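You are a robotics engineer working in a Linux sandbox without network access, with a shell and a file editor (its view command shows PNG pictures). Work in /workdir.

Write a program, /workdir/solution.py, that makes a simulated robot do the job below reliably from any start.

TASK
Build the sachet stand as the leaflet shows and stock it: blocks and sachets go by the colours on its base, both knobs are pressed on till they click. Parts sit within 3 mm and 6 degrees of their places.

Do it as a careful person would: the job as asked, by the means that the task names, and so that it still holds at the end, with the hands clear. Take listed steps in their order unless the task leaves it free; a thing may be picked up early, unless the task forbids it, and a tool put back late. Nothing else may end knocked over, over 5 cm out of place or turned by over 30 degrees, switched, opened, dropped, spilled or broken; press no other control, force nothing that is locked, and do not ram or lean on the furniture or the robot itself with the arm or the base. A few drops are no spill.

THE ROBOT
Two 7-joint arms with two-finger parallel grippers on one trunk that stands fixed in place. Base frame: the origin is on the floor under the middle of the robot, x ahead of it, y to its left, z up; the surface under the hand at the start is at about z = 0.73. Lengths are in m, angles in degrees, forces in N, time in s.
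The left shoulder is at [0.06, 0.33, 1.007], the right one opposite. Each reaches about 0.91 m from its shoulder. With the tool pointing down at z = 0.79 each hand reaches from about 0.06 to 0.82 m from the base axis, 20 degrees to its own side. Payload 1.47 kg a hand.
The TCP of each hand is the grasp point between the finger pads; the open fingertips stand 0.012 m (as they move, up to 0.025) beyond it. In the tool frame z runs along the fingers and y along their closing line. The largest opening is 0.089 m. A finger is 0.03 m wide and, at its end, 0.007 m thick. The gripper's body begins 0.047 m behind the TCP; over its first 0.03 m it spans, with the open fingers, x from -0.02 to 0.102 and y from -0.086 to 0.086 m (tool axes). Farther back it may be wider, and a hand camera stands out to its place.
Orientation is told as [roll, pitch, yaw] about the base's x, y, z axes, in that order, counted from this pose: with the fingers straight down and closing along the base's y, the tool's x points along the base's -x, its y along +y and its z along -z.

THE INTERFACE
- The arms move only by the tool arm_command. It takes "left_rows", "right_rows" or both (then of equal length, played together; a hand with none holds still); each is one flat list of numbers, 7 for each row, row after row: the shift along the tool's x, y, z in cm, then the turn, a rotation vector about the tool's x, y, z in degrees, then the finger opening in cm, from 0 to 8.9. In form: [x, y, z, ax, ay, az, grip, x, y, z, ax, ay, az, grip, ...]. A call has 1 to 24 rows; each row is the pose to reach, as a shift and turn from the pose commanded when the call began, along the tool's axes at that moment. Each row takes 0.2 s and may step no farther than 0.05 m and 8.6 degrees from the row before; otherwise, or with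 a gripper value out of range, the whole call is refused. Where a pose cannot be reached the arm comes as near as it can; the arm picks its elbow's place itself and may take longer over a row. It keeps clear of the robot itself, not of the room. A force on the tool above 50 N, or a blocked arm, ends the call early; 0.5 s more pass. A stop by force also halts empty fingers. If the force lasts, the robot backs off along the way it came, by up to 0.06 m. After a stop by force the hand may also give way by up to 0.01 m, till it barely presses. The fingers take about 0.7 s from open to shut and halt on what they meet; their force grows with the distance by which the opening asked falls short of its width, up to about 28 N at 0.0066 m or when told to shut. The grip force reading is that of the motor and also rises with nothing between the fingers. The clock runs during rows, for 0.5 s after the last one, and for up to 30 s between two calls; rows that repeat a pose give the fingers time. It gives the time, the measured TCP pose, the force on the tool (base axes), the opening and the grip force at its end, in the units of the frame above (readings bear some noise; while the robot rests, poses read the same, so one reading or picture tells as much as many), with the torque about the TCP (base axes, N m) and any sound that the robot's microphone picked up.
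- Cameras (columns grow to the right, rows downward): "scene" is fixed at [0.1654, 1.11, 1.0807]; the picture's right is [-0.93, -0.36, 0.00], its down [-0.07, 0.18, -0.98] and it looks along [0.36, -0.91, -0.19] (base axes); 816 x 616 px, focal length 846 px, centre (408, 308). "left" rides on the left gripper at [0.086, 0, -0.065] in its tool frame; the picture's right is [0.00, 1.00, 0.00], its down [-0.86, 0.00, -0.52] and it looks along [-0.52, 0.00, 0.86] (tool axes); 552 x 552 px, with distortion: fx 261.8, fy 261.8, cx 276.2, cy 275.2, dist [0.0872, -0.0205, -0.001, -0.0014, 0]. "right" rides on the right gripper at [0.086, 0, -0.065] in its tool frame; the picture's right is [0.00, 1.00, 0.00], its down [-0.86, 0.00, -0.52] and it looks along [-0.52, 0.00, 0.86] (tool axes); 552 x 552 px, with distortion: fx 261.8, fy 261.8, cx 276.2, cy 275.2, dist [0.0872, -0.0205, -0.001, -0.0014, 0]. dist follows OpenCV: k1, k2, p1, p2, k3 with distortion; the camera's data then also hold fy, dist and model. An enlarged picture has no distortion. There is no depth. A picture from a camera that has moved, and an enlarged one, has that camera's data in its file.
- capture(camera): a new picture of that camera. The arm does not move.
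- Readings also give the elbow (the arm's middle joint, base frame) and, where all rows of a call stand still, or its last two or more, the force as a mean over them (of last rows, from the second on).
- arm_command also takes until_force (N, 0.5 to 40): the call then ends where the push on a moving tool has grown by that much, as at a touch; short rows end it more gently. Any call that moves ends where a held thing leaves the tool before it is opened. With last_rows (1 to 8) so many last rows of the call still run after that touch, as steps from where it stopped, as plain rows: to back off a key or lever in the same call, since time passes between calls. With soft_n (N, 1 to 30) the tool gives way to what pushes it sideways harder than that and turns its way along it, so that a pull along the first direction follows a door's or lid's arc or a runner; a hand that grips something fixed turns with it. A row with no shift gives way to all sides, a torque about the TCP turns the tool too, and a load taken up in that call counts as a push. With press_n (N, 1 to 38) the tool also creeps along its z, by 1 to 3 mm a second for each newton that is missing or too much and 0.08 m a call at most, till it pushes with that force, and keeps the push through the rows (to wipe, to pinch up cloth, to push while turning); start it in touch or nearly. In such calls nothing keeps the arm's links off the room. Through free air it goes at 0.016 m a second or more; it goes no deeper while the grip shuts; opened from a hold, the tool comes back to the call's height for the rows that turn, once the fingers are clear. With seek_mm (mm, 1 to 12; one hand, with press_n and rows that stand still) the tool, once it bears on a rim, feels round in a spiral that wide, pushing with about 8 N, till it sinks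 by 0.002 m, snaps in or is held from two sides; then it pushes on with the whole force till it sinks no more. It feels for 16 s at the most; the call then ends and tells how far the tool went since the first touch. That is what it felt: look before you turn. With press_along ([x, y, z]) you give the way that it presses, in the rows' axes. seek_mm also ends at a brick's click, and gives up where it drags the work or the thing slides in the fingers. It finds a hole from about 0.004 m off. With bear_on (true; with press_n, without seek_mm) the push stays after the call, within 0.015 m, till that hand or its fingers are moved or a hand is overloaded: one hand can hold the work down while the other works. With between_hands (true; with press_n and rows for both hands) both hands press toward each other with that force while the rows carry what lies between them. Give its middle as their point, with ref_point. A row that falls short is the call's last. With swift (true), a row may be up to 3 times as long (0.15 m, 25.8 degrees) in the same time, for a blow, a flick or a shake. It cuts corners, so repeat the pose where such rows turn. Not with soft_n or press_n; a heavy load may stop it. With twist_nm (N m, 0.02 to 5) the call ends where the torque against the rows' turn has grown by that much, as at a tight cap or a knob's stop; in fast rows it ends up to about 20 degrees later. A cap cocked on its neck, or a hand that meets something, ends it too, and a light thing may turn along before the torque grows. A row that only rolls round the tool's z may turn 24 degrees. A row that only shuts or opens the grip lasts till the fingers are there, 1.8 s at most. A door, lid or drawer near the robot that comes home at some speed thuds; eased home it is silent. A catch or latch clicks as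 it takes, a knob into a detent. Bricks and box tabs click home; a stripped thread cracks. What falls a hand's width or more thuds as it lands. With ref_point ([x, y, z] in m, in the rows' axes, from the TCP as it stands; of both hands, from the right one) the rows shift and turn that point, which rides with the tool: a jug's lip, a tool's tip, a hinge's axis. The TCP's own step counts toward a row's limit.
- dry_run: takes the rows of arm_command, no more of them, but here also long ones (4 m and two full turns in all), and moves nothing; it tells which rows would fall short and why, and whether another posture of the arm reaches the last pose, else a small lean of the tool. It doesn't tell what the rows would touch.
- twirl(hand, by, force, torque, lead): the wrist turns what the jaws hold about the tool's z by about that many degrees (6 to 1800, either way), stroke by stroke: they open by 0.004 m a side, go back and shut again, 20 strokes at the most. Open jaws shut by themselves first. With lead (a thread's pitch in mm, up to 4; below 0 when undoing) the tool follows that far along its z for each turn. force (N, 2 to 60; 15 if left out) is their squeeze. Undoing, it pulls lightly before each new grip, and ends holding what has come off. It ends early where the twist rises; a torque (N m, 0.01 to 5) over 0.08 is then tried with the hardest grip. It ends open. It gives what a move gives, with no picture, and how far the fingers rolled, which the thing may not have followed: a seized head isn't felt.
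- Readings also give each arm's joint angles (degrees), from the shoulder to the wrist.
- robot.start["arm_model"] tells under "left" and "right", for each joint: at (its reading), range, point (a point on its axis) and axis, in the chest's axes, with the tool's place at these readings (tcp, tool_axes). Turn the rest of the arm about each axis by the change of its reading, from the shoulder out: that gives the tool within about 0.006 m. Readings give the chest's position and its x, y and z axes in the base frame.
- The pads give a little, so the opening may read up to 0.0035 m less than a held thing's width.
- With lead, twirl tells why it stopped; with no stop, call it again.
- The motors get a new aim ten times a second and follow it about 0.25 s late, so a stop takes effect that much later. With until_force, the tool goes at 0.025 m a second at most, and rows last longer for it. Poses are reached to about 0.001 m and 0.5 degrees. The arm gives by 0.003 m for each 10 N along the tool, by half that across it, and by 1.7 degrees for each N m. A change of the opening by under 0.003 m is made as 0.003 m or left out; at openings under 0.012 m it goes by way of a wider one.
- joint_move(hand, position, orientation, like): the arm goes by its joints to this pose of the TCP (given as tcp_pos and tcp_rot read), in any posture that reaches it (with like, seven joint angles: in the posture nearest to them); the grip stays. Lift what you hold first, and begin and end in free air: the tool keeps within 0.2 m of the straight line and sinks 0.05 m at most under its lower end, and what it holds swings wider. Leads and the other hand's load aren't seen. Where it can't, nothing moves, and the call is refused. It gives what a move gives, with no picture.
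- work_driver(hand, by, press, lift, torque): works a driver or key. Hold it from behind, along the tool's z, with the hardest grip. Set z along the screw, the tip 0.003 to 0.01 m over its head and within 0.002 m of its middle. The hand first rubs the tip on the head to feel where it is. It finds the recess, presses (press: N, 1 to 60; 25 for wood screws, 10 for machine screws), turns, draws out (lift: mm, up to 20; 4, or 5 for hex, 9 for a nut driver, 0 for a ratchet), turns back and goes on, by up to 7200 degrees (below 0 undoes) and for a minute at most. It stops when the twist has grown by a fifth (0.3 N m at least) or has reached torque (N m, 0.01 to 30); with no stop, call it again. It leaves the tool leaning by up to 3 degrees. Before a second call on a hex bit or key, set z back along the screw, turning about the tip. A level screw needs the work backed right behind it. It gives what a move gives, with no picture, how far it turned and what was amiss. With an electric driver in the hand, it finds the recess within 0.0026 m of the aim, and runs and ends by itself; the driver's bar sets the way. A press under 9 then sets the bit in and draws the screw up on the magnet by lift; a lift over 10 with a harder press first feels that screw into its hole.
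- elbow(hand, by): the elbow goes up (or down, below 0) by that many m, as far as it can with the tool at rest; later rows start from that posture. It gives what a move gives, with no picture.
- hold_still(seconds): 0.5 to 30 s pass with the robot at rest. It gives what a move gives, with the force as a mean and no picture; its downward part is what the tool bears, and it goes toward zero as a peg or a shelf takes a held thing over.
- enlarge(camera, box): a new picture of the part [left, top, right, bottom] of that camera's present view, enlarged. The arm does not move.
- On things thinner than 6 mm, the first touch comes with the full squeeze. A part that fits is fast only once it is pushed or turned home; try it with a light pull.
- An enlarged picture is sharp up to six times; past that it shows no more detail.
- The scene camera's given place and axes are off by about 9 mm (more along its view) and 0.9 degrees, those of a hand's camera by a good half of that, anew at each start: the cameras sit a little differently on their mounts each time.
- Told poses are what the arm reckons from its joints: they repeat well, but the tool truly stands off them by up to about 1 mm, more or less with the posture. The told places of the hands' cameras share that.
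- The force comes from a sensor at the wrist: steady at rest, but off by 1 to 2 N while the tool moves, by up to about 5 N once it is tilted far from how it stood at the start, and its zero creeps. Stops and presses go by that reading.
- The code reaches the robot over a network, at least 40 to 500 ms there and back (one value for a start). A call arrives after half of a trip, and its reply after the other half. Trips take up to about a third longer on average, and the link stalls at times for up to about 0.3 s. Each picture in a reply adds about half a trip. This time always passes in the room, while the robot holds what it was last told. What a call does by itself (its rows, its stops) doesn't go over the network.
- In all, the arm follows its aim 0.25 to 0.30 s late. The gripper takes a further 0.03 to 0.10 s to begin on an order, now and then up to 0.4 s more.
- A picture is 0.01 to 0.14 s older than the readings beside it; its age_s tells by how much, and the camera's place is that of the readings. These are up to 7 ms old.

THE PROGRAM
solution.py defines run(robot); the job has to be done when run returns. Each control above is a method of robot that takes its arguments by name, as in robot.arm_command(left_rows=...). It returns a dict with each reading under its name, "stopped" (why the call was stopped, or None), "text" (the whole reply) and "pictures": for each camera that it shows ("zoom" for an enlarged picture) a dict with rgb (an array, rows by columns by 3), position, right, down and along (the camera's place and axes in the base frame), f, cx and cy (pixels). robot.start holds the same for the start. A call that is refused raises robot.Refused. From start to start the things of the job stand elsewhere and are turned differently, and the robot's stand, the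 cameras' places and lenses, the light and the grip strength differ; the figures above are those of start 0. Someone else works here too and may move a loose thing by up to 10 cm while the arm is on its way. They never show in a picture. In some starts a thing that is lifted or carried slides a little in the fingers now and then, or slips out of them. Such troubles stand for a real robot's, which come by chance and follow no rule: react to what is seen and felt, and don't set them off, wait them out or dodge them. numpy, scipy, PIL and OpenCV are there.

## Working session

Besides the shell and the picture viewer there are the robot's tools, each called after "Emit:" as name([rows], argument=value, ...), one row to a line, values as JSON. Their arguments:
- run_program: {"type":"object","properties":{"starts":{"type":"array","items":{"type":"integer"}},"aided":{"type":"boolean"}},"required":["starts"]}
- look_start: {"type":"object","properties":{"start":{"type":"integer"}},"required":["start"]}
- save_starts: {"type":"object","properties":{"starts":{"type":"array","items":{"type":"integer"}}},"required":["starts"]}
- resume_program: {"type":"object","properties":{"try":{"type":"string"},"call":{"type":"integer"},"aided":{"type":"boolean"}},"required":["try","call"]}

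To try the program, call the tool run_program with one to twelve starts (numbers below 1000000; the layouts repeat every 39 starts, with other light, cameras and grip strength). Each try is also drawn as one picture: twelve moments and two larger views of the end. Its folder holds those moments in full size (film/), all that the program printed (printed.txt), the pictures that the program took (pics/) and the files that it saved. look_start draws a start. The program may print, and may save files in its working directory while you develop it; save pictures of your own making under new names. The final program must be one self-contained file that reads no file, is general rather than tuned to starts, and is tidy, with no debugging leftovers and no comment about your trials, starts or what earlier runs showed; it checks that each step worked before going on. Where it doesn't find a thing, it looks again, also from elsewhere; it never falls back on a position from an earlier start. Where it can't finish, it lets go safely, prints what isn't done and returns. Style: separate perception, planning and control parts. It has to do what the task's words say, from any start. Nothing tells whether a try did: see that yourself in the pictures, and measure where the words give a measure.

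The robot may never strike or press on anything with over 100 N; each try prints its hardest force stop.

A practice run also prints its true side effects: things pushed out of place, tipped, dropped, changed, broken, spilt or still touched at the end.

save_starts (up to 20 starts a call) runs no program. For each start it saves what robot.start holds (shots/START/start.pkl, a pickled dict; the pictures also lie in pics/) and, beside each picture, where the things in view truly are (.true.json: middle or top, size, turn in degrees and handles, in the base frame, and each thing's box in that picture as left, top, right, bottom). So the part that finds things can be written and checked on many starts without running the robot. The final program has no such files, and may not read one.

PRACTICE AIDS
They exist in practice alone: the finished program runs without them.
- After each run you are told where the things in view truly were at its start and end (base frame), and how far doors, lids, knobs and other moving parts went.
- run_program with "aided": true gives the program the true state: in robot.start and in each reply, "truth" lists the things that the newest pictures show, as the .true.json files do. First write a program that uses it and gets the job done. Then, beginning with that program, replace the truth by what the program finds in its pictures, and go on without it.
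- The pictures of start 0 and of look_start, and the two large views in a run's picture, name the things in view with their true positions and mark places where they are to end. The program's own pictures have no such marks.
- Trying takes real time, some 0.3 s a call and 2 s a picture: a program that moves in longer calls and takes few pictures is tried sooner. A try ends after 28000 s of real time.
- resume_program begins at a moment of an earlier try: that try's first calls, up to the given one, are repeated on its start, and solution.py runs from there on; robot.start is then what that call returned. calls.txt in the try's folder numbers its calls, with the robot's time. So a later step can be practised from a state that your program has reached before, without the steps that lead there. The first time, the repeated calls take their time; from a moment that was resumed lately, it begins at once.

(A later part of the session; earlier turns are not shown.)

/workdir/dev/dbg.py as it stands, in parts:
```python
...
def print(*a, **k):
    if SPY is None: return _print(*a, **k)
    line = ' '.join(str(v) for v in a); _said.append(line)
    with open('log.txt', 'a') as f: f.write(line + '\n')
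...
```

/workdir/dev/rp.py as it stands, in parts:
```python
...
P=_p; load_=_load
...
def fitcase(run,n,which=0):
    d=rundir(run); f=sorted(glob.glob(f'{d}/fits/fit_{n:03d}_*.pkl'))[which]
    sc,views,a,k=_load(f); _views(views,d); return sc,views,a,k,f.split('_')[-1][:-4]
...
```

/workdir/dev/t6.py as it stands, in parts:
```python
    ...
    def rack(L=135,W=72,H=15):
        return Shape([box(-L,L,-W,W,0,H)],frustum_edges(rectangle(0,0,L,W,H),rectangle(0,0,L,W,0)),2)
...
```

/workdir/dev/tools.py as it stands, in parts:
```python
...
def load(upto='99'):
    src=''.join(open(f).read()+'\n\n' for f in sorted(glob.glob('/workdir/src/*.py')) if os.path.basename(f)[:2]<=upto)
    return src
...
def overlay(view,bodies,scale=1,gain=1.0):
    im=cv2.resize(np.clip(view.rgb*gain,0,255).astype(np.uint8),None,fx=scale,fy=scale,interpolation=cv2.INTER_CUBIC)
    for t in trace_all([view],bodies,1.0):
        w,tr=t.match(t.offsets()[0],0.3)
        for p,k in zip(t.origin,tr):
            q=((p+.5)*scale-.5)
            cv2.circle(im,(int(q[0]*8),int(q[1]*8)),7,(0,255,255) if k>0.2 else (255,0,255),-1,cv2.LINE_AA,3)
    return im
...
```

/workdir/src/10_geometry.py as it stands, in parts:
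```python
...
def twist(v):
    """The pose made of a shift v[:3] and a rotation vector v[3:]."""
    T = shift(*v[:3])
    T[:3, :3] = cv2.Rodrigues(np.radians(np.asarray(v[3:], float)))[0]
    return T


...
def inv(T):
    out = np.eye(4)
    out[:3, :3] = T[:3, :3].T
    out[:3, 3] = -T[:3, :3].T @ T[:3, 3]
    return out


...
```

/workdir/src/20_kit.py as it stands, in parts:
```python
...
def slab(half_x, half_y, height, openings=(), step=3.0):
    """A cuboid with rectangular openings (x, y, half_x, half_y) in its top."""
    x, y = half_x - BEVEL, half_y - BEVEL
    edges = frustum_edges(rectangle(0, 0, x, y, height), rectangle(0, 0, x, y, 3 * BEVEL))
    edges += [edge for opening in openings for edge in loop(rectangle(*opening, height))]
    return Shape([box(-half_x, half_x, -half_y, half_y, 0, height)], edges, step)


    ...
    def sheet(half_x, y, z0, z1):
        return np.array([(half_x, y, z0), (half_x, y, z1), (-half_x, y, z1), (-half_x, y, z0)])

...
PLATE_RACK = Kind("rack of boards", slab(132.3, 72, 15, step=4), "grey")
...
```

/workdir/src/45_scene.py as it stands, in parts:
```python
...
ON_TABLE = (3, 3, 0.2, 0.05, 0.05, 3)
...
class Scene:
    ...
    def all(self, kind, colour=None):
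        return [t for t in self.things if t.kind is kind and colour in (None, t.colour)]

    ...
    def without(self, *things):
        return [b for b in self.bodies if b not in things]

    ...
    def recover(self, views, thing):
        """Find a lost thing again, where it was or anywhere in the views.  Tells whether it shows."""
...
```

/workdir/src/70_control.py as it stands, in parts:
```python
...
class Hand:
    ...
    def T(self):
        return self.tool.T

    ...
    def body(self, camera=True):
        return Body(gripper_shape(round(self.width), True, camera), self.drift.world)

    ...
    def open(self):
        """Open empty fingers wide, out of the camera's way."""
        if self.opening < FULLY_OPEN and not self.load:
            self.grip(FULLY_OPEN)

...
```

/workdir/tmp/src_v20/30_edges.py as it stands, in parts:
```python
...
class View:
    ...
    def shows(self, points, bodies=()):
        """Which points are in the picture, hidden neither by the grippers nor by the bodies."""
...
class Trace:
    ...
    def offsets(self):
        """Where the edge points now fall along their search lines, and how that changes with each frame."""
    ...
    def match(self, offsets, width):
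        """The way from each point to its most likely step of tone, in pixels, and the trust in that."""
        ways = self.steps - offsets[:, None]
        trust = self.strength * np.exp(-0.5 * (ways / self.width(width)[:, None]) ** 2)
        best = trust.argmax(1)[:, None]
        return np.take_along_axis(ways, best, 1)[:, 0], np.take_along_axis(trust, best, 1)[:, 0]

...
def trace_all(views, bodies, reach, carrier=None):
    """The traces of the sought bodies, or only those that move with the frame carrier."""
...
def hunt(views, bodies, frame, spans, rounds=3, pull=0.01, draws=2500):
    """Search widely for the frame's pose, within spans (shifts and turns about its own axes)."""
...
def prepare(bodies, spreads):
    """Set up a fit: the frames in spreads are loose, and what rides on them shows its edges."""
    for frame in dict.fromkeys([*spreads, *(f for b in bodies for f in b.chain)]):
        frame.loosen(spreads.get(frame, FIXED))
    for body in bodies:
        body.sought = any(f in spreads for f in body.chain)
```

```bash
cd /workdir && cat src/85_handling* src/90_task*; cat dev/dbg.py
```

```text
# ----------------------------------------------------------------------------
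# Control, part 3: taking, passing, fitting and pressing a part.
# ----------------------------------------------------------------------------

class Fitter(Crew):
    def close_on(self, hand, grasp, T):
        """Reach for the part at T and shut the fingers.  Tells whether they hold it; if not they have backed off."""
        opening, goal = hand.opening, T @ grasp.backed_off(-0.8 if grasp.bite < 6 else 0)
        if not hand.move(T @ grasp.backed_off(grasp.bite + 8), goal, step=5, until_force=7) or gap(hand.T, goal)[0] < 2:
            hand.grip(grasp.shut)
            if hand.holds and -4.5 < hand.width - grasp.width < 3:
                return True
            hand.grip(opening)
        hand.move(T @ grasp.backed_off(grasp.bite + 14), step=10)
        return False

    def pick(self, thing, plan):
        hand, grasp, site = plan.hand, plan.grasp, plan.sites[0]
        self.stand_by(hand.partner)
        hand.opening = site.fingers(grasp)[1]
        tipped = inv(taken_at(thing)) @ site.T
        self.travel(hand, hand.arm.pulled_in(site.T @ grasp.backed_off(grasp.bite + 55), 8))
        for back in (grasp.bite + 14, 0):
            around = apply(thing.world, box(*np.c_[thing.shape.low - 12, thing.shape.high + 12].ravel()))
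            if not self.scene.locate(self.look(hand, around), thing, 8 if back else 3):
                thing.chain[-1].lost = not seen(thing.chain[-1])
                raise Lost(thing, "is not where it was")
            if back:
                hand.go(taken_at(thing) @ tipped @ grasp.backed_off(back), step=20, rest=1)
        if not self.close_on(hand, grasp, taken_at(thing) @ tipped):
            raise Lost(thing, "was not between the fingers")
        hand.take(thing, grasp)
        if hand.move(raised(hand.aim, site.rise), step=5, until_force=15):
            self.withdraw(hand, site.fingers(grasp)[1])
            raise Lost(thing, "is caught")

    def withdraw(self, hand, opening, by=12):
        """Open the fingers and draw them off the part."""
        bite, thing = hand.taken.bite, hand.let_go()
        hand.grip(opening)
        hand.move(hand.aim @ shift(z=-bite - by), step=10, rest=1)
        return thing

    def hand_over(self, giver, taken, T):
        """Pass the load to the other hand, with the part at T."""
        taker, thing = giver.partner, giver.load
        self.stand_by(taker)
        self.travel(giver, giver.arm.pulled_in(shift(y=200 * outward(giver.arm)) @ giver.pose_for(T), 20))
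        taker.opening = taken.opened(14)
        self.travel(taker, T @ taken.backed_off(taken.bite + 50))
        self.travel(giver, giver.pose_for(T))
        for back in (taken.bite + 14, 0):
            views = self.look(taker, thing.corners) + self.look(giver, thing.corners, giver.drift)
            if not self.scene.gauge(views, thing):
                raise Trouble(f"the {thing} has turned in the fingers")
            if elbow_room(giver.grasp, taken) < 0.5:
                raise Trouble(f"the {thing} has slid in the fingers")
            if back:
                taker.go(thing.world @ taken.backed_off(back), step=20, rest=1)
        if not self.close_on(taker, taken, thing.world):
            raise Trouble(f"the {taker.side} hand did not get hold of the {thing}")
        self.withdraw(giver, giver.taken.opened(14), 50)
        taker.take(thing, taken)
        self.stand_by(giver)

    def set_down(self, plan):
        """Stand the held part on the table."""
        hand, site = plan.hand, plan.sites[0]
        self.stand_by(hand.partner)
        self.travel(hand, hand.pose_for(raised(site.T, HOVER)))
        hand.move(hand.pose_for(raised(site.T, 8)), step=4, until_force=4)
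        hand.move(hand.pose_for(raised(site.T, -4)), step=1, until_force=4)
        self.withdraw(hand, site.fingers(plan.grasp)[1]).attach(None, site.T)

    def put_away(self, hand):
        """Lower the held part onto a free place, however it hangs, and let go."""
        thing = hand.load
        self.stand_by(hand.partner)
        for place in self.scene.free_places(thing, (500, 80 * outward(hand.arm)), 4):
            down = tool_pose(place[:3, 3], heading(hand.T @ TOOL_DOWN))
            above = raised(down, 2 * thing.shape.radius + 40)
            if self.way(hand, above):
                self.travel(hand, above)
                break
        hand.move(raised(hand.aim, TABLE + 15 - hand.aim[2, 3]), step=4, until_force=4)
        self.withdraw(hand, FULLY_OPEN, 40).lost = True

    def measure(self, hand, step, close):
        """Look at the held part and its seat with both cameras.  Returns the seat, turned like the part."""
        thing, base = hand.load, self.scene.base
        seat = step.seat(base)
        whole = np.vstack([thing.corners, apply(seat, step.contacts)])
        spots = [apply(seat, point + box(-22, 22, -22, 22, -12, 25)) for point in step.contacts]
        spots = [np.vstack(spots)] if step.span < 50 else spots
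        shows = self.scene.measure(self.look_twice(hand, whole, *(spots if close else ())), thing)
        hand.check_load()
        if not seen(base, 0.35):
            raise Lost(base, "is not where it was")
        if not shows:
            raise Trouble(f"the {thing} has turned in the fingers")
        seat = step.seat(base)
        return seat @ step.nearest_turn(seat, thing.world)

    def lower(self, hand, seat, top, bottom):
        """Bring the held part down on its seat till it bears.  Returns how high above the seat it is then."""
        heights, kind = [top], hand.load.kind
        while heights[-1] > bottom:
            heights.append(max(bottom, heights[-1] - (3.5 if bottom + 10 < heights[-1] < kind.entry - 3 else 1.0)))
        hand.move(*(hand.pose_for(raised(seat, h)) for h in heights), until_force=4 if kind is SACHET else 5)
        return (inv(seat) @ hand.load.world)[2, 3]

    def insert(self, step, plan):
        """Bring the held part over its seat and into it, and let go."""
        hand, kind, site = plan.hand, step.kind, plan.sites[0]
        _, opening, drop = site.fingers(plan.grasp)
        self.stand_by(hand.partner)
        self.travel(hand, hover(hand, site))
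        seat = self.measure(hand, step, False)
        if gap(plan.grasp.T, hand.grasp.T)[1] > 7:
            raise Trouble(f"the {hand.load} has turned in the fingers")
        hand.move(*(hand.pose_for(raised(seat, kind.entry + h)) for h in (12, 4.5)), step=5, rest=1, until_force=6)
        for offsets in step.trials():
            seat, height = self.measure(hand, step, True), kind.entry + 3.5
            for offset in offsets:
                height = self.lower(hand, seat @ shift(*offset), height - 0.5, drop or -3.5)
                if height < (7 if kind is KNOB else drop + 2):
                    return self.release(hand, step, opening)
            hand.go(*(hand.pose_for(raised(seat, kind.entry + h)) for h in (7, 4.5)), step=8, rest=1)
        hand.go(hand.pose_for(raised(seat, kind.entry + HOVER)), step=8)
        raise Trouble(f"the {hand.load} does not go in")

    def release(self, hand, step, opening):
        """Let go of the part on its seat, and see that it sits there."""
        base, thing = self.scene.base, self.withdraw(hand, opening)
        seat = step.seat(base)
        thing.attach(base, seat @ step.nearest_turn(seat, thing.world))
        shows = self.scene.inspect(self.look_twice(hand, thing.corners), hand.drift, thing)
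        thing.attach(None)
        if not (shows and step.seated(base, thing)):
            raise Lost(thing, "does not sit right")

    def press_home(self, hand, knob):
        """Press a knob down with the shut fingertips.  Tells whether it clicked."""
        clicks = hand.clicks
        hand.grip(0)
        tips = apply(hand.drift.world, rectangle(0, 0, 14, 6, fingertip(0)))
        tip = tips[tips[:, 2] < tips[:, 2].min() + 1.5].mean(0)
        touch = shift(*(apply(knob.world, knob.shape.high[2] * UP) - tip)) @ hand.T
        hand.go(raised(touch, 12), raised(touch, 4), step=10)
        hand.move(raised(touch, -8), step=1, until_force=4)
        for force in (22, 30, 38):
            if hand.clicks == clicks:
                hand.press(force)
        hand.opening = 40.0
        hand.go(raised(touch, 8), raised(touch, 25), step=5, rest=1)
        self.scene.inspect(self.look_twice(hand, knob.corners), hand.drift, knob)
        return hand.clicks > clicks
# ----------------------------------------------------------------------------
# The job: what to do next.
# ----------------------------------------------------------------------------

class Builder(Fitter):
    def __init__(self, robot):
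        super().__init__(robot)
        self.steps, self.tried = [], []

    def outlook(self, thing, T):
        """What it will cost to fit the thing from T when its turn has come."""
        scene, kind, costs = self.scene, thing.kind, []
        for k, step in enumerate(self.steps):
            if step.takes(thing) and not step.thing:
                built = [Body(s.kind.shape, scene.base.T @ s.T) for s in self.steps[:k]]
                room = Room([b for b in scene.bodies if b in scene.scenery or not b.kind.grips] + built)
                plan = next(plans(self.hands, grasps(kind), [Site(room, T, lift_for(kind), Site.TAKING)],
                                  seats(room, kind, scene.base.T @ step.T)), None)
                costs.append(plan.cost if plan else np.inf)
        return max(costs)

    def stopovers(self, thing, below=np.inf):
        """Sites on the table where the thing can stand and be fitted from at a cost below the given one."""
        room, sites = Room(self.scene.without(thing)), []
        for place in self.scene.free_places(thing, (450, thing.middle[1]), 6) if thing.kind.stands else ():
            for yaw in (0, 90) if thing.kind is not KNOB and len(sites) < 8 else (0,) * (len(sites) < 24):
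                cost = self.outlook(thing, place @ pose(yaw=yaw))
                sites += [Site(room, place @ pose(yaw=yaw + turn), 20, Site.LEAVING, cost / 2)
                          for turn in thing.kind.turns if cost < below]
        return sites

    def first_plan(self, thing, *sites, limit=FAIR):
        """The cheapest Plan that takes the thing from where it is to one of the sites, or None."""
        return next(plans(self.hands, grasps(thing.kind), sources(Room(self.scene.without(thing)), thing), *sites,
                          shunned=self.tried, limit=limit), None)

    def fetch_far_knob(self):
        """Pick up a knob that the finished frame would bar the way to.  Tells whether there was one."""
        for knob in sorted(self.scene.all(KNOB), key=lambda k: k.middle[0]):
            cost = self.outlook(knob, knob.world)
            plan = self.first_plan(knob, self.stopovers(knob, cost - 2), limit=LAST_RESORT) if cost > 7 else None
            if plan:
                self.pick(knob, plan)
                return True
        return False

    def fetch(self, step, loose):
        """Pick up a part for the step: one that has fallen first, and by the simplest way that leads to its seat."""
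        def goals(thing):
            return seats(Room(self.scene.without(thing)), step.kind, step.seat(self.scene.base))

        def by_handover(thing):
            room = Room(self.scene.without(thing))
            holds = plans(self.hands, grasps(step.kind), sources(room, thing), shunned=self.tried, limit=LAST_RESORT, varied=True)
            best = Passing(room, self.hands, step.kind, goals(thing)).best(holds)
            return best and best[0]

        ways = (lambda thing: self.first_plan(thing, goals(thing)),
                lambda thing: self.first_plan(thing, self.stopovers(thing)),
                by_handover,
                lambda thing: self.first_plan(thing, goals(thing), limit=LAST_RESORT))
        for things, way in itertools.product(([t for t in loose if t.parent is None], [t for t in loose if t.parent]), ways):
            options = [(plan, thing) for thing in things if (plan := way(thing))]
            if options:
                plan, thing = min(options, key=lambda option: option[0].cost)
                self.tried.append((plan.hand, plan.grasp.T))
                return self.pick(thing, plan)
        raise Stuck(f"no hand can fetch the {step}")

    def deliver(self, hand, step):
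        """Fit the held part if this hold allows it; otherwise get a better hold."""
        thing, grasp = hand.load, hand.grasp
        room = Room(self.scene.without(thing))
        goals = seats(room, step.kind, step.seat(self.scene.base)) if step.takes(thing) else []
        direct = list(plans([hand], [grasp], goals, limit=LAST_RESORT))
        fair = [plan for plan in direct if plan.cost < FAIR]
        if fair:
            return self.insert(step, next((p for p in fair if self.way(hand, hover(hand, p.sites[0]))), fair[0]))
        stopover = next(plans([hand], [grasp], self.stopovers(thing), limit=LAST_RESORT), None)
        if stopover:
            return self.set_down(stopover)
        handover = goals and Passing(room, self.hands, step.kind, goals).best([Plan(hand, grasp, (), 0.0)])
        if handover:
            return self.hand_over(hand, *handover[1:])
        return self.insert(step, direct[0]) if direct else self.put_away(hand)

    def fasten(self, step):
        """Press the step's knob home, with the hand that has set it on if that is still there."""
        knob = step.thing
        hand = min(self.hands, key=lambda h: gap(h.T, knob.world)[0])
        if gap(hand.T, knob.world)[0] > 80:
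            plan = self.first_plan(knob, limit=LAST_RESORT)
            if plan is None:
                raise Stuck("no hand can press the knob")
            hand = plan.hand
            self.stand_by(hand.partner)
            self.travel(hand, knob.world @ plan.grasp.backed_off(plan.grasp.bite + 14))
        step.presses += 1
        step.done = self.press_home(hand, knob) or step.presses == 3
        if step.presses == 3:
            print("a knob is pressed on, but no click was heard")

    def advance(self, step):
        """Do the next thing that the step calls for."""
        base = self.scene.base
        lost = next((t for t in self.scene.things if t.lost), None)
        holder = next((hand for hand in self.hands if hand.load), None)
        loose = [t for t in self.scene.things if step.takes(t) and t.parent is not base]
        seated = next((t for t in loose if step.seated(base, t)), None)
        if lost:
            self.search(lost)
        elif holder and holder.setbacks >= 3:
            self.put_away(holder)
        elif holder:
            self.deliver(holder, step)
        elif step.thing:
            self.fasten(step)
        elif seated:
            step.accept(base, seated)
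        elif not (step is self.steps[len(POCKETS)] and self.fetch_far_knob()):
            self.fetch(step, loose)

    def carry_out(self, step):
        self.tried = []
        for _ in range(40):
            try:
                self.advance(step)
            except Trouble as trouble:
                print(trouble)
                for hand in self.hands:
                    hand.setbacks += 1
            if step.done:
                return print(f"fitted: {step}")
        raise Stuck(f"the {step} will not be fitted")

    def build(self):
        self.steps = self.steps or leaflet_steps(self.survey())
        for step in self.steps:
            if not step.done:
                self.carry_out(step)

    def stand_clear(self):
        """Let go of what is still held, and take both hands away from the work."""
        for hand in self.hands:
            for _ in range(3):
                with contextlib.suppress(Trouble):
                    if hand.load:
                        self.put_away(hand)
                    self.stand_by(hand)
                    break


def run(robot):
    builder = Builder(robot)
    try:
        builder.build()
    except (Stuck, Trouble, robot.Refused) as reason:
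        left = ", ".join(str(step) for step in builder.steps if not step.done)
        print(f"Stopped: {reason}.  Not done: {left or 'the whole stand'}.")
    builder.stand_clear()
import pickle, time as _time, traceback, io, os
np.set_printoptions(suppress=True, linewidth=200, precision=2)
import builtins
_print, _said = builtins.print, []
def print(*a, **k):
    if SPY is None: return _print(*a, **k)
    line = ' '.join(str(v) for v in a); _said.append(line)
    with open('log.txt', 'a') as f: f.write(line + '\n')
_KIT = {k.name: k for k in (BASE, PLATE_RACK, SACHET_RACK, BLOCK, SACHET, BOARD, RAIL, BAR, KNOB, SIGN)}
class _Spy:
    truth = None
    def __init__(s, robot): s.r, s.n, s.start, s.Refused, s.t, s.wait = robot, 0, robot.start, robot.Refused, 0, 0
    def __getattr__(s, name):
        def call(**kw):
            t = _time.time()
            try: r = getattr(s.r, name)(**kw)
            except s.Refused as e: print('REFUSED', name, e); raise
            s.truth = r.get('truth') or s.truth; s.n += 1; s.wait += _time.time() - t; s.t = r.get('time', s.t)
            for k, p in r.get('pictures', {}).items(): p['file'] = '%03d_%s' % (s.n, k)
            odd = {k: v for k, v in r.items() if not k.startswith(('left_', 'right_', 'chest', 'text', 'pictures', 'time', 'stopped', 'truth')) and 'allow' not in k}
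            if name in ('arm_command', 'joint_move') and (odd or r.get('stopped') or 'until_force' in kw):
                side = kw.get('hand') or ('left' if 'left_rows' in kw else 'right')
                print('   #%d %.0fs %s' % (s.n, s.t, side[0]), 1000 * np.array(r[side + '_tcp_pos']), 'F', r[side + '_wrist_force'], 'w', r[side + '_grip_width'], (r.get('stopped') or '').replace('stopped in row', 'STOP').replace('the force on the tool changed', '')[:(8 if 'was asked' in (r.get('stopped') or '') else 90)], str(odd)[:200] if odd else '')
            return r
        return call
class _P(pickle.Pickler):
    def persistent_id(s, o):
        if isinstance(o, Kind): return ('kind', o.name)
        if isinstance(o, Shape):
            for k in _KIT.values():
                if k.shape is o: return ('shape', k.name)
            if hasattr(o, 'args'): return ('grip', o.args)
        if isinstance(o, Grasp) and 0: pass
        if isinstance(o, _Spy): return ('robot', 0)
        if isinstance(o, type) and o.__module__ == View.__module__: return ('class', o.__name__)
class _U(pickle.Unpickler):
    robot = None
    def persistent_load(s, i):
        return {'kind': lambda n: _KIT[n], 'shape': lambda n: _KIT[n].shape, 'grip': lambda a: gripper_shape(*a), 'robot': lambda n: s.robot, 'class': lambda n: globals()[n]}[i[0]](i[1])
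_gs = gripper_shape
def gripper_shape(*a, **k):
    s = _gs(*a, **k)
    if not k: s.args = a
    return s
_vi = View.__init__
def _view_init(s, picture, *a, **k):
    _vi(s, picture, *a, **k); s.file = picture.get('file')
View.__init__ = _view_init
View.__getstate__ = lambda s: {k: v for k, v in s.__dict__.items() if k not in ('rgb', 'tone', 'layers')}
Hand.__getstate__ = lambda s: {k: v for k, v in s.__dict__.items() if k != 'readings'}
def _dump(name, o):
    with open(name, 'wb') as f: _P(f).dump(o)
def _load(name, robot=None):
    u = _U(open(name, 'rb')); u.robot = robot; return u.load()
def _views(views, folder):
    calls = [int(l.split()[0]) for l in open(folder + '/calls.txt') if l.split()[-1] in ('enlarge', 'capture')]
    files = dict(zip(calls[::-1], sorted((f for f in os.listdir(folder + '/pics') if f.endswith('png')), key=lambda f: -int(f.split('_')[0]))))
    for v in views:
        v.rgb = np.ascontiguousarray(cv2.imread(f'{folder}/pics/' + files[int(v.file.split('_')[0])])[..., ::-1]); v.tone = cv2.GaussianBlur(np.log(v.rgb.astype(np.float32) + 14), (0, 0), 0.8)
SPY = None
def _p(T): return '(%.1f %.1f %.1f | %.1f %.1f %.1f)' % tuple(untwist(T))
def HOLD0(thing): return next(h.taken.pinch for h in BUILDER.hands if h.load is thing)
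def _trace_scene(name):
    f = getattr(Scene, name)
    def g(s, views, *a, **k):
        if SPY is None: return f(s, views, *a, **k)
        if name == 'locate' and a[0].kind is SACHET_RACK: return f(s, views, *a, **k)
        tag = 'fit_%03d_%s' % (SPY.n, name); os.makedirs('fits', exist_ok=True)
        _dump(f'fits/{tag}.pkl', (s, views, a, k)); t = _time.time()
        if name == 'recover': pickle.dump(SPY.truth, open(f'fits/truth_{SPY.n:03d}.pkl', 'wb'))
        r = f(s, views, *a, **k)
        print('  ', tag, '%.1fs' % (_time.time() - t), ' '.join('%s:%d/%.2f' % (str(b).replace(' ', '_'), b.seen, b.support) for b in s.things if b.sought and b.seen and name != 'recover'), r if name != 'identify' else (a, r and _p(r.T))[1])
        if name == 'gauge': print('      hold', _p(inv(HOLD0(a[0])) @ a[0].parent.T), 'drift', _p(a[0].parent.parent.T))
        if name == 'recover' and SPY.truth: print('      truth', [(t['name'], np.round(1000 * np.array(t['centre']), 1).tolist(), {k: v for k, v in t.items() if k not in ('name', 'centre', 'box', 'size')}) for t in SPY.truth if 'centre' in t and np.linalg.norm(1000 * np.array(t['centre']) - a[0].middle) < 25], 'middle', a[0].middle)
        if name in ('locate', 'inspect', 'recover'): th = a[name == 'inspect']; print('      at', _p(th.world), 'in parent', _p(th.T) if th.parent else '')
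        if name == 'calibrate': print('      mounts', [_p(m.T) for m in dict.fromkeys(v.mount for v in views)], 'base', _p(s.base.T), 'play', np.abs([untwist(v.drift.T) for v in views]).max(0))
        return r
    setattr(Scene, name, g)
for _n in ('identify', 'calibrate', 'locate', 'measure', 'inspect', 'recover', 'gauge'): _trace_scene(_n)
_measure = Builder.measure
def _m(s, hand, step, *a, **k):
    seat = _measure(s, hand, step, *a, **k)
    print('      miss', _p(inv(seat) @ hand.load.world), 'hold', _p(inv(hand.taken.pinch) @ hand.hold.T), 'drift', _p(hand.drift.T), _p(hand.partner.drift.T), 'base', _p(s.scene.base.T)); return seat
Builder.measure = _m
_lower = Builder.lower
def _l(s, hand, seat, *a):
    h = _lower(s, hand, seat, *a); print('      low', _p(inv(seat) @ hand.load.world)); return h
Builder.lower = _l
def _g(g): return 'w%d bite %.0f at (%.0f %.0f %.0f) z(%.2f %.2f %.2f)' % (g.width, g.bite, *g.T[:3, 3], *g.T[:3, 2])
_adv = Builder.advance
LAST = 99
def _a(s, step):
    if s.steps.index(step) > LAST: raise Stuck('enough')
    step.n = getattr(step, 'n', 0) + 1
    if step.n > 16: raise Stuck('too long')
    _dump('state_%03d.pkl' % SPY.n, s); s._t = _time.time(); s._step = step; _adv(s, step)
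Builder.advance = _a
_pick = Builder.pick
def _pk(s, thing, p):
    print('== #%d %.0fs' % (SPY.n, SPY.t), thing, p.hand.side, 'tilt %d' % round(180 - lean(p.sites[0].T @ p.grasp.T)), _g(p.grasp), 'open %.0f cost %.1f sites %d (%.1fs)' % (p.sites[0].fingers(p.grasp)[1], p.cost, len(p.sites), _time.time() - s._t))
    _pick(s, thing, p); k = s.steps.index(s._step)
    if k in DROPS and k not in _dropped and s._step.takes(thing): _dropped.add(k); _drop(s, p.hand, k)
Builder.pick = _pk
DROPS, _dropped = (), set()
def _drop(s, hand, k):
    """practice only: let the part fall on its way"""
    r = np.random.default_rng(int(1e4 * abs(s.scene.base.T[0, 3])) % 100000 + k)
    room = Room(s.scene.without(hand.load))
    p = next(plans([hand], [hand.grasp], seats(room, s._step.kind, s._step.seat(s.scene.base)), limit=40), None)
    path = p and s.way(hand, hover(hand, p.sites[0]))
    if not path: return
    poses = [hand.aim]
    for T in path: poses += line(poses[-1], T, 35)
    n = min(len(poses), int(r.integers(2, 7)))
    hand.move(*poses[1:n])
    rows = []
    for T in (poses[n:n + 2] + [poses[-1]] * 2)[:2]:
        v = untwist(inv(hand.aim) @ T); rows += [*(v[:3] / 10), *v[3:], min(88.8, hand.width + 30) / 10]
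    print('   DROP at', _p(hand.load.world))
    hand.note(hand.robot.arm_command(**{hand.side + '_rows': [float(v) for v in rows]})); hand.aim = hand.T
    hand.opening = min(88.8, hand.width)
    raise Lost(hand.let_go(), 'was dropped for practice')
def _note(name, text):
    f = getattr(Builder, name)
    def g(s, *a):
        print('-- #%d %.0fs' % (SPY.n, SPY.t), name, text(*a), '(%.1fs)' % (_time.time() - s._t)); return f(s, *a)
    setattr(Builder, name, g)
_note('insert', lambda step, p: '%s tilt %d open/drop %s cost %.1f' % (p.hand.side, round(180 - lean(p.sites[0].T @ p.grasp.T)), p.sites[0].fingers(p.grasp)[1:], p.cost))
_note('hand_over', lambda h, g, T: '%s gives %s, taken %s at %s' % (h.side, _g(h.grasp), _g(g), _p(T)))
_note('set_down', lambda p: _p(p.sites[0].T))
_note('put_away', lambda h: h.side)
_note('search', lambda t: '%s from %s' % (t, t.middle))
_grip = Hand.grip
def _gr(s, opening):
    _grip(s, opening)
    if SPY and not opening: print('   #%d shut w %.1f f %s F' % (SPY.n, s.width, s.read('grasp_force')), s.read('wrist_force'))
Hand.grip = _gr
_init = Builder.__init__
def _bi(s, robot):
    global BUILDER
    BUILDER = s; _init(s, robot)
Builder.__init__ = _bi
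BUILDER = None
_run = run
def run(robot):
    global SPY, BUILDER
    SPY = _Spy(robot); t = _time.time()
    try:
        if RESUME:
            BUILDER = b = _load(RESUME, SPY); _dropped.update(range(sum(s.done for s in b.steps) + (not REDROP))); SPY.n = int(RESUME[-7:-4]); readings = dict(robot.start)
            for h in b.hands: h.readings = readings
            if 'left_tcp_pos' not in readings: b.hands[0].note(robot.hold_still(seconds=0.5)); SPY.n += 1
            b.build(); b.stand_clear()
        else: _run(SPY)
    except Exception:
        [print(l) for l in traceback.format_exc().splitlines()]
        if BUILDER: _dump('state_%03d.pkl' % SPY.n, BUILDER)
    print('END calls', SPY.n, 'sim', SPY.t, 'real %.0f waiting %.0f' % (_time.time() - t, SPY.wait))
    _print('; '.join(l[:110] for l in _said if not l.startswith((' ', '==', '--', 'fitted', 'Traceback')))[-900:], '| fitted', sum(l.startswith('fitted') for l in _said))
RESUME, REDROP = None, False
```

```bash
cd /workdir && ls; ls dev tmp | head -120; cat dev/rp.py dev/st.py dev/cl.py dev/ed.py dev/res.sh dev/log.sh; cat tools.py; nproc; free -g
```

```text
dev
pics
py
runs
shots
show.py
show2.py
solution.py
src
start0
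tmp
dev:
ba.py
cl.py
dbg.py
dist.sh
e1.py
e2.py
e3.py
e4.py
e5.py
e6.py
e7.py
ed.py
edges.py
explib.py
log.sh
mk.sh
mont.py
ortho0.py
pecks.sh
pics.py
rec.py
res.sh
rp.py
st.py
t1.py
t10.py
t11.py
t12.py
t13.py
t14.py
t2.py
t3.py
t4.py
t5.py
t6.py
t7.py
t8.py
t9.py
tools.py

tmp:
a.py
e.py
e1.py
e2.py
e3.py
e4.py
e5.py
e6.py
m.png
m2.png
opt.py
res.py
src_v20
x1.py
"""replay tools: from rp import *; sc,views,a,k=fitcase('011_start0',84)"""
from tools import *
exec(compile(open('/workdir/dev/dbg.py').read(),'dbg','exec'),globals())
P=_p; load_=_load
def rundir(r):
    r=str(r); return (glob.glob(f'/workdir/runs/{r}') or glob.glob(f'/workdir/runs/{int(r):03d}_*'))[0]
def fitcase(run,n,which=0):
    d=rundir(run); f=sorted(glob.glob(f'{d}/fits/fit_{n:03d}_*.pkl'))[which]
    sc,views,a,k=_load(f); _views(views,d); return sc,views,a,k,f.split('_')[-1][:-4]
def report(sc): return ' '.join('%s:%d/%.2f' % (str(b).replace(' ', '_'), b.seen, b.support) for b in sc.things if b.sought and b.seen)
if __name__=='__main__':
    ims=[]
    for n in sys.argv[2:]:
        sc,views,a,k,name=fitcase(sys.argv[1],int(n)); r=getattr(sc,name)(views,*a,**k); print(name,r,report(sc))
        ims+=[overlay(v,sc.bodies,gain=1.3) for v in views]
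    sheet(ims,min(3,len(ims)) if len(ims)!=4 else 2)
"""st.py RUN CALL: load a builder state offline"""
from rp import *
def state(run,n):
    b=load_(f'{rundir(run)}/state_{n:03d}.pkl')
    return b
def listing(b):
    for t in b.scene.things: print('%-18s'%t, 'in %-14s'%(t.parent if isinstance(t.parent,Thing) else type(t.parent).__name__), P(t.world), 'LOST' if t.lost else '')
def why(b,thing,hands=None,goals=None,top=8):
    """tally of what bars the grasps at the source"""
    import collections
    room=Room(b.scene.without(thing)); site=sources(room,thing)[0]; G=grasps(thing.kind); tools=np.array([g.T for g in G])
    for h in b.hands:
        est=site.estimate(h,tools); c=collections.Counter()
        for k in np.flatnonzero(np.isfinite(est)):
            g=G[k]
            r='impossible' if not g.possible else 'fingers' if not np.isfinite(site.fingers(g)[0]) else 'arms' if not np.isfinite(site.arms(h,g)) else 'ok'
            c[(g.width,r)]+=1
        print(h.side,dict(c))
if __name__=='__main__':
    b=state(sys.argv[1],int(sys.argv[2])); listing(b)
"""cl.py RUN CALL : show the edge cloud and the result of recover"""
from rp import *
def show(run,n,out='tmp/m.png',go=True,top=5):
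    sc,views,a,k,name=fitcase(run,n); th=a[0]; close=[v for v in views if v.focal[0]>300]
    others=sc.without(th); t=time.time(); pts,ways=edge_cloud(close,th.tint,others); print(len(close),'views; cloud',len(pts),'%.1fs'%(time.time()-t))
    tr=pickle.load(open(f'{rundir(run)}/fits/truth_{n:03d}.pkl','rb'))
    cand=[]; pl=Scene.plausible
    def spy(s,v,t,o):
        r=pl(s,v,t,o); cand.append((2*t.matched-t.seen,'%s %s sup %.2f seen %d res %.2f up %.2f %s'%(t.middle.round(),P(t.world).split('|')[1],t.support,t.seen,resemblance(v,t,o),right_way_up(v,t,o+[t]),r))); return r
    Scene.plausible=spy
    r=sc.recover(views,th) if go else None; print(r,P(th.world),th.middle,report(sc))
    Scene.plausible=pl
    for e,l in sorted(cand,key=lambda c:-c[0])[:top]: print('    ',e,l)
    ims=[]
    for v in close[:5]:
        im=np.clip(v.rgb*1.3,0,255).astype(np.uint8)
        if r:
            for p in v.project(apply(th.world,th.shape.points)): cv2.circle(im,(int(p[0]*8),int(p[1]*8)),6,(0,255,255),-1,cv2.LINE_AA,3)
        ims.append(im)
    im=(close[0].rgb*0.6).astype(np.uint8)
    for p,z in zip(close[0].project(pts),pts[:,2]):
        c=cv2.applyColorMap(np.uint8([[np.clip((z-730)*2.5,0,255)]]),cv2.COLORMAP_JET)[0,0][::-1]
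        cv2.circle(im,(int(p[0]*8),int(p[1]*8)),7,[int(x) for x in c],-1,cv2.LINE_AA,3)
    sheet(ims+[im],3,out); return sc,close,th,pts,ways
if __name__=='__main__':
    for n in sys.argv[2:]: show(sys.argv[1],int(n))
def sub(f,a,b,n=1):
    f='/workdir/'+(f if '/' in f else f'src/{f}.py'); s=open(f).read(); assert s.count(a)>=1,(f,a)
    if n==1: assert s.count(a)==1,(f,a,s.count(a))
    open(f,'w').write(s.replace(a,b))
def between(f,a,b,new):
    """replace from a (inclusive) up to b (exclusive; None: to the end)"""
    f='/workdir/'+(f if '/' in f else f'src/{f}.py'); s=open(f).read(); assert s.count(a)==1,(f,a,s.count(a)); i=s.index(a); j=len(s) if b is None else s.index(b,i+1)
    open(f,'w').write(s[:i]+new+s[j:])
#!/bin/bash
# res.sh RUN CALL [startS] [extra python]: build solution.py for resuming
cd /workdir; d=$(ls -d runs/$(printf %03d $1)_*${3:-}); echo "RESUME='/workdir/$d/state_$(printf %03d $2).pkl'" > tmp/res.py; echo "${4:-}" >> tmp/res.py; dev/mk.sh dev/dbg.py tmp/res.py; basename $d
#!/bin/bash
# compact view of a run's prints: log.sh RUN[_startS] [from] [to]
f=$(ls -d /workdir/runs/$1*/ | head -1)log.txt
sed -e 's/stopped in row \([0-9]*\) ([a-z]* hand): the force on the tool chang.*/STOP \1/' -e 's/ err \[[^]]*\]//' -e 's/ T \[[^]]*\]//' -e 's/ in parent $//' -e 's/^   *//' $f | awk -v a=${2:-0} -v b=${3:-99999} '{ if (match($0,/(#|fit_)[0-9]+/)) {s=substr($0,RSTART,RLENGTH); gsub(/[^0-9]/,"",s); n=s+0} if (n>=a && n<=b) print }' | cut -c1-220
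2
               total        used        free      shared  buff/cache   available
Mem:               3           0           3           0           0           3
Swap:              0           0           0cat: tools.py: No such file or directory
```

```bash
cd /workdir && cat dev/tools.py; cat py; ls runs | tr '\n' ' '; du -sh runs; df -h /workdir | tail -1; ls shots | tr '\n' ' '; ls runs/027_start8/fits | head -30 | tr '\n' ' '
```

```text
import glob,pickle,sys,os,json,time
def load(upto='99'):
    src=''.join(open(f).read()+'\n\n' for f in sorted(glob.glob('/workdir/src/*.py')) if os.path.basename(f)[:2]<=upto)
    return src
exec(compile(load(os.environ.get('UPTO','99')),'src','exec'),globals())
np.set_printoptions(suppress=True,linewidth=200,precision=2)
def overlay(view,bodies,scale=1,gain=1.0):
    im=cv2.resize(np.clip(view.rgb*gain,0,255).astype(np.uint8),None,fx=scale,fy=scale,interpolation=cv2.INTER_CUBIC)
    for t in trace_all([view],bodies,1.0):
        w,tr=t.match(t.offsets()[0],0.3)
        for p,k in zip(t.origin,tr):
            q=((p+.5)*scale-.5)
            cv2.circle(im,(int(q[0]*8),int(q[1]*8)),7,(0,255,255) if k>0.2 else (255,0,255),-1,cv2.LINE_AA,3)
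    return im
def sheet(ims,cols,path='tmp/m.png',scale=1):
    ims=[cv2.resize(i,None,fx=scale,fy=scale,interpolation=cv2.INTER_AREA) if scale!=1 else i for i in ims]
    h=max(i.shape[0] for i in ims);w=max(i.shape[1] for i in ims);r=(len(ims)+cols-1)//cols
    M=np.zeros((h*r,w*cols,3),np.uint8)
    for k,i in enumerate(ims): M[k//cols*h:k//cols*h+i.shape[0],k%cols*w:k%cols*w+i.shape[1]]=i
    cv2.imwrite(path,M[...,::-1])
def fit_dims(make,dims,free,views,T,others=(),widths=(0.8,0.5,0.3,0.2,0.2),spread=(5,5,0.01,0.01,0.01,5)):
    """fit named dimensions of a shape together with its pose; cameras fixed"""
    dims=dict(dims); body=Body(make(**dims),T,spread)
    for width in widths:
        for it in range(2):
            body.shape=make(**dims); rows=[];rhs=[]
            for t in trace_all(views,[body,*others],3*width,body):
                o,bb,bc=t.offsets(); ways,trust=t.match(o,width)
                eye=apply(inv(body.T),t.view.T[:3,3])
                P0=body.shape.outline(eye)[0]
                from scipy.spatial import cKDTree
                idx=cKDTree(P0).query(t.points)[1]; cols=[]
                for k in free:
                    P1=make(**{**dims,k:dims[k]+1e-4}).outline(eye)[0]
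                    if len(P1)!=len(P0): P1=2*P0-make(**{**dims,k:dims[k]-1e-4}).outline(eye)[0]
                    cols.append((((P1-P0)[idx]/1e-4)*bb[:,:3]).sum(1))
                w=np.sqrt(trust)/t.width(width)/2
                rows.append(np.c_[bb,np.array(cols).T.reshape(t.count,-1)]*w[:,None]); rhs.append(ways*w)
            A=np.vstack(rows);b=np.concatenate(rhs); st=np.r_[1/np.array(spread,float)**2,np.full(len(free),.3)]
            C=np.linalg.inv(A.T@A+np.diag(st)); g=A.T@b; g[:6]-=st[:6]*untwist(inv(body.prior)@body.T); x=C@g
            body.T=body.T@twist(x[:6])
            for k,d in zip(free,x[6:]): dims[k]+=d
    body.shape=make(**dims)
    print('pose',body.T[:3,3],heading(body.T).round(2),'lean',lean(body.T).round(2),' '.join(f'{k}={dims[k]:.2f}±{s:.2f}' for k,s in zip(free,np.sqrt(np.diag(C))[6:])))
    return dims,body
MOUNT0={'left':Frame(twist([1.89,-0.31,7.52,0.36,-0.22,-0.09])),'right':Frame(twist([-3.42,1.37,-2,-0.31,0.01,0.19]))}
def getlog(run):
    log=pickle.load(open(glob.glob(f'/workdir/runs/{run:03d}_*/log.pkl')[0],'rb')); return log
def rect(view,O,U,V,ur,vr,S,gamma=.75,tick=10):
    """rectify: image right = U, image up = V"""
    u,v=np.meshgrid(np.arange(ur[0]*S,ur[1]*S)/S,np.arange(vr[1]*S,vr[0]*S,-1)/S)
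    X=np.array(O,float)+u[...,None]*np.array(U,float)+v[...,None]*np.array(V,float)
    im=cv2.remap(view.rgb,view.project(X).astype(np.float32),None,cv2.INTER_CUBIC); im=(255*(im/255.)**gamma).astype(np.uint8)
    g=im.copy()
    for k in range(int(np.ceil(ur[0]/tick))*tick,int(ur[1]),tick):
        x=int((k-ur[0])*S); g[:,x]=(0,255,255); cv2.putText(im,str(k),(x+2,12),0,.38,(255,0,0));cv2.putText(g,str(k),(x+2,12),0,.38,(255,0,0))
    for k in range(int(np.ceil(vr[0]/tick))*tick+tick,int(vr[1]),tick):
        y=int((vr[1]-k)*S); g[y]=(0,255,255); cv2.putText(im,str(k),(0,y-2),0,.38,(255,0,0));cv2.putText(g,str(k),(0,y-2),0,.38,(255,0,0))
    return cv2.addWeighted(im,.7,g,.3,0)
#!/bin/bash
cd /workdir; PYTHONPATH=/workdir/dev:$PYTHONPATH exec python3 "$@"
003_start0 004_start0 005_start0 006_start0 007_start0 008_start0 009_start0 010_start1 010_start10 010_start13 010_start2 010_start5 010_start8 011_start0 012_start0 013_start0 014_start0 015_start0 016_start0 017_start0 018_start0 018_start3 018_start4 018_start6 019_start2 019_start3 019_start4 019_start5 019_start6 020_start1 020_start10 020_start11 020_start12 020_start13 020_start2 020_start3 020_start5 020_start7 020_start9 021_start0 021_start4 022_start0 022_start4 022_start6 022_start8 023_start0 024_start0 025_start0 026_start0 027_start0 027_start12 027_start3 027_start4 027_start6 027_start7 027_start8 027_start9 3.9G	runs
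/dev/vda        252G  5.6G   76G   7% /
0 1 10 11 12 13 14 15 16 17 18 19 2 20 21 22 23 24 25 26 27 28 29 3 30 31 32 33 34 35 36 37 38 4 5 6 7 8 9 fit_006_identify.pkl fit_033_calibrate.pkl fit_033_identify.pkl fit_036_locate.pkl fit_038_locate.pkl fit_045_measure.pkl fit_050_measure.pkl fit_056_inspect.pkl fit_059_locate.pkl fit_061_locate.pkl fit_069_measure.pkl fit_074_measure.pkl fit_080_inspect.pkl fit_082_locate.pkl fit_084_locate.pkl fit_091_measure.pkl fit_096_measure.pkl fit_103_inspect.pkl fit_107_locate.pkl fit_109_locate.pkl fit_117_measure.pkl fit_122_measure.pkl fit_128_inspect.pkl fit_131_locate.pkl fit_133_locate.pkl fit_141_measure.pkl fit_146_measure.pkl fit_152_inspect.pkl fit_155_locate.pkl fit_157_locate.pkl 
```

```bash
cd /workdir && ls shots/8 shots/8/pics; python3 -c "
import json,glob
for f in glob.glob('shots/8/pics/*scene*true.json'):
    d=json.load(open(f))
    for t in (d if isinstance(d,list) else d.get('things',d)): print({k:v for k,v in t.items() if k!='box'})
" | cut -c1-220; ls runs/027_start8 | tr '\n' ' '
```

```text
shots/8:
pics
start.pkl

shots/8/pics:
000_left.json
000_left.png
000_left.true.json
000_right.json
000_right.png
000_right.true.json
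000_scene.json
000_scene.png
000_scene.true.json
{'name': 'stand base', 'centre': [0.543, 0.088, 0.738], 'size': [0.25, 0.112, 0.016], 'yaw': -90.0, 'tilt': 0, 'foot_top_z': [0.73, 0.746]}
{'name': 'end board', 'centre': [0.477, 0.322, 0.816], 'size': [0.11, 0.006, 0.162], 'yaw': 0.0, 'tilt': 0, 'foot_top_z': [0.735, 0.897]}
{'name': 'side rail', 'centre': [0.545, 0.398, 0.755], 'size': [0.25, 0.006, 0.04], 'yaw': 0.0, 'tilt': 0, 'foot_top_z': [0.735, 0.775]}
{'name': 'end board', 'centre': [0.613, 0.322, 0.816], 'size': [0.11, 0.006, 0.162], 'yaw': 0.0, 'tilt': 0, 'foot_top_z': [0.735, 0.897]}
{'name': 'side rail', 'centre': [0.545, 0.36, 0.755], 'size': [0.25, 0.006, 0.04], 'yaw': 0.0, 'tilt': 0, 'foot_top_z': [0.735, 0.775]}
{'name': 'top bar', 'centre': [0.446, 0.023, 0.736], 'size': [0.25, 0.03, 0.012], 'yaw': -91.0, 'tilt': 0, 'foot_top_z': [0.73, 0.742]}
{'name': 'drinks sign', 'centre': [0.545, 0.284, 0.758], 'size': [0.09, 0.004, 0.047], 'yaw': 0.0, 'tilt': 0, 'foot_top_z': [0.735, 0.782]}
{'name': 'sachet block', 'centre': [0.704, -0.107, 0.748], 'size': [0.074, 0.052, 0.036], 'yaw': 117.0, 'tilt': 0, 'foot_top_z': [0.73, 0.766]}
{'name': 'lime sachet', 'centre': [0.53, -0.185, 0.775], 'size': [0.065, 0.009, 0.082], 'yaw': -90.0, 'tilt': 2, 'foot_top_z': [0.734, 0.816]}
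{'name': 'lime sachet', 'centre': [0.632, -0.185, 0.775], 'size': [0.065, 0.009, 0.082], 'yaw': -90.0, 'tilt': 2, 'foot_top_z': [0.734, 0.816]}
{'name': 'sachet block', 'centre': [0.38, -0.062, 0.748], 'size': [0.074, 0.052, 0.036], 'yaw': 82.0, 'tilt': 0, 'foot_top_z': [0.73, 0.766]}
{'name': 'cherry sachet', 'centre': [0.459, -0.185, 0.775], 'size': [0.065, 0.009, 0.082], 'yaw': -90.0, 'tilt': 2, 'foot_top_z': [0.734, 0.816]}
{'name': 'cherry sachet', 'centre': [0.561, -0.185, 0.775], 'size': [0.065, 0.009, 0.082], 'yaw': -90.0, 'tilt': 2, 'foot_top_z': [0.734, 0.816]}
{'name': 'sachet block', 'centre': [0.554, -0.087, 0.748], 'size': [0.074, 0.052, 0.036], 'yaw': -8.0, 'tilt': 0, 'foot_top_z': [0.73, 0.766]}
{'name': 'plum sachet', 'centre': [0.493, -0.185, 0.775], 'size': [0.065, 0.009, 0.082], 'yaw': -90.0, 'tilt': 2, 'foot_top_z': [0.734, 0.816]}
{'name': 'plum sachet', 'centre': [0.595, -0.185, 0.775], 'size': [0.065, 0.009, 0.082], 'yaw': -90.0, 'tilt': 2, 'foot_top_z': [0.734, 0.816]}
calls.txt film film.png fits log.txt pics printed.txt solution.py state_033.pkl state_041.pkl state_056.pkl state_064.pkl state_080.pkl state_087.pkl state_103.pkl state_112.pkl state_128.pkl state_136.pkl state_152.pkl state_160.pkl state_176.pkl state_183.pkl state_198.pkl state_205.pkl state_220.pkl state_229.pkl state_249.pkl state_256.pkl state_271.pkl state_283.pkl state_301.pkl state_310.pkl state_325.pkl state_332.pkl state_347.pkl state_349.pkl state_367.pkl state_384.pkl state_392.pkl state_410.pkl state_413.pkl state_431.pkl state_440.pkl state_460.pkl state_467.pkl state_482.pkl state_501.pkl state_510.pkl state_530.pkl state_537.pkl state_554.pkl state_563.pkl state_583.pkl state_590.pkl state_605.pkl state_613.pkl state_622.pkl state_642.pkl state_649.pkl state_664.pkl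 state_672.pkl state_680.pkl state_715.pkl state_722.pkl state_736.pkl state_741.pkl state_764.pkl 
```

```bash
cd /workdir && cp -r src tmp/src_v27 && cat > tmp/a.py <<'E'
from rp import *
def make(hx=132.3,hy=72.2,h=15,w=3.6,ws=2.7,lr=127,lb=31,ls=47,xb=68):
    return slab(hx,hy,h,[(0,57,lr,w),(0,19,lr,w),(xb,-19,lb,w),(-xb,-19,lb,w),(0,-57,ls,ws)],3.0)
cases=[(os.path.basename(os.path.dirname(os.path.dirname(f))),int(f.split('fit_')[-1][:3])) for f in sorted(glob.glob('runs/02[2-7]*/fits/*recover.pkl'))]
n=0
for run,call in cases:
    sc,views,a,k,name=fitcase(run,call); rack=sc.all(PLATE_RACK)[0]
    close=[v for v in views if v.focal[0]>300]
    cnt=sum(v.shows(rack.corners).sum() for v in close); inside=[str(t) for t in sc.things if t.parent is rack]
    if cnt>=30: print(run,call,a[0],cnt,len(inside))
E
./py tmp/a.py
```

```text
027_start0 338 end board 30 3
027_start12 401 side rail 39 2
027_start4 315 side rail 38 2
027_start4 369 side rail 40 1
027_start4 555 sign 40 0
027_start4 572 sign 39 0
027_start6 468 side rail 40 2
027_start6 492 side rail 40 2
027_start6 565 side rail 38 1
027_start7 344 end board 32 3
027_start8 367 rack of boards 40 3
027_start8 384 side rail 40 3
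027_start8 431 side rail 38 2
027_start8 460 side rail 39 1
027_start8 698 sign 39 1
027_start9 400 end board 37 3
```

```bash
cd /workdir && cat > tmp/a.py <<'E'
from rp import *
from scipy.spatial import cKDTree
def make(hx=132.3,hy=72.2,h=15,w=3.6,ws=2.7,lr=127,lb=31,ls=47,xb=68,foot=0.4):
    s=slab(hx,hy,h,[(0,57,lr,w),(0,19,lr,w),(xb,-19,lb,w),(-xb,-19,lb,w),(0,-57,ls,ws)],3.0); return s
D=dict(hx=132.3,hy=72.2,h=15,w=3.6,ws=2.7,lr=127,lb=31,ls=47,xb=68)
def fitd(views,body,others,dims,free):
    for width in (0.8,0.5,0.3,0.2,0.2):
        for it in range(2):
            body.shape=make(**dims); rows=[];rhs=[]
            for t in trace_all(views,[body,*others],3*width,body):
                if t.body is not body: continue
                o,sl=t.offsets(); bb=sl[body]; ways,trust=t.match(o,width)
                P0=body.shape.points; idx=cKDTree(P0).query(t.points)[1]; cols=[]
                for k in free:
                    P1=make(**{**dims,k:dims[k]+1e-4}).points
                    if len(P1)!=len(P0): P1=2*P0-make(**{**dims,k:dims[k]-1e-4}).points
                    cols.append((((P1-P0)[idx]/1e-4)*bb[:,:3]).sum(1))
                w=np.sqrt(trust)/t.width(width)/2
                rows.append(np.c_[bb,np.array(cols).T.reshape(t.count,-1)]*w[:,None]); rhs.append(ways*w)
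            A=np.vstack(rows);b=np.concatenate(rhs); st=np.r_[1/np.array((5,5,3,.01,.01,5))**2,np.full(len(free),.3)]
            C=np.linalg.inv(A.T@A+np.diag(st)); x=C@(A.T@b)
            body.T=body.T@twist(x[:6])
            for k,d in zip(free,x[6:]): dims[k]+=d
    print(P(body.T),' '.join(f'{k}={dims[k]:.2f}' for k in free))
for run,call in [('027_start4',555),('027_start4',369),('027_start6',565),('027_start8',460),('027_start8',698),('027_start12',401),('027_start7',344)]:
    sc,views,a,k,name=fitcase(run,call); rack=sc.all(PLATE_RACK)[0]
    close=[v for v in views if v.focal[0]>300]
    rack.shape=make(); prepare(sc.bodies,{rack:ON_TABLE}); print(run,call,P(rack.T))
    hunt(close,sc.bodies,rack,(3,3,3,0,0,1))
    fitd(close,rack,sc.without(rack),dict(D),list(D))
    if call==460: sheet([overlay(v,sc.bodies,gain=1.5) for v in close[:4]],2)
E
./py tmp/a.py
```

```text
027_start4 555 (544.7 191.3 729.8 | -0.1 -0.1 0.1)
(544.6 192.4 722.8 | -0.1 -0.1 0.1) hx=132.77 hy=72.17 h=19.84 w=3.65 ws=2.65 lr=126.58 lb=31.08 ls=46.01 xb=68.39
027_start4 369 (544.9 191.2 729.8 | -0.1 -0.1 0.1)
(544.8 192.1 727.1 | -0.1 -0.1 0.0) hx=132.74 hy=71.30 h=15.72 w=3.69 ws=2.22 lr=126.86 lb=31.01 ls=46.47 xb=68.34
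027_start6 565 (545.9 296.9 730.2 | -0.1 -0.1 2.0)
(544.2 292.0 743.1 | -0.0 -0.1 -0.0) hx=132.52 hy=73.41 h=0.63 w=3.40 ws=2.85 lr=126.05 lb=30.77 ls=46.11 xb=68.22
027_start8 460 (544.8 341.0 730.0 | 0.0 -0.0 -179.9)
(544.7 340.8 729.9 | -0.0 0.0 -180.0) hx=132.20 hy=72.17 h=13.90 w=2.97 ws=1.52 lr=127.00 lb=31.49 ls=46.27 xb=68.49
027_start8 698 (551.8 341.3 730.0 | -0.0 0.0 -180.0)
(554.1 341.3 730.1 | -0.0 -0.1 -180.0) hx=132.43 hy=71.61 h=13.51 w=3.63 ws=3.72 lr=125.38 lb=31.31 ls=46.01 xb=67.73
027_start12 401 (594.9 239.7 730.1 | -0.1 -0.0 0.1)
(594.5 240.5 717.8 | -0.1 -0.0 0.0) hx=132.35 hy=71.36 h=26.07 w=3.72 ws=3.36 lr=126.36 lb=31.10 ls=46.33 xb=68.22
027_start7 344 (595.0 291.2 729.5 | -0.0 -0.0 0.0)
(594.7 291.2 729.6 | -0.0 0.0 0.0) hx=132.15 hy=72.24 h=13.91 w=2.66 ws=2.62 lr=126.47 lb=30.88 ls=46.10 xb=68.10
```

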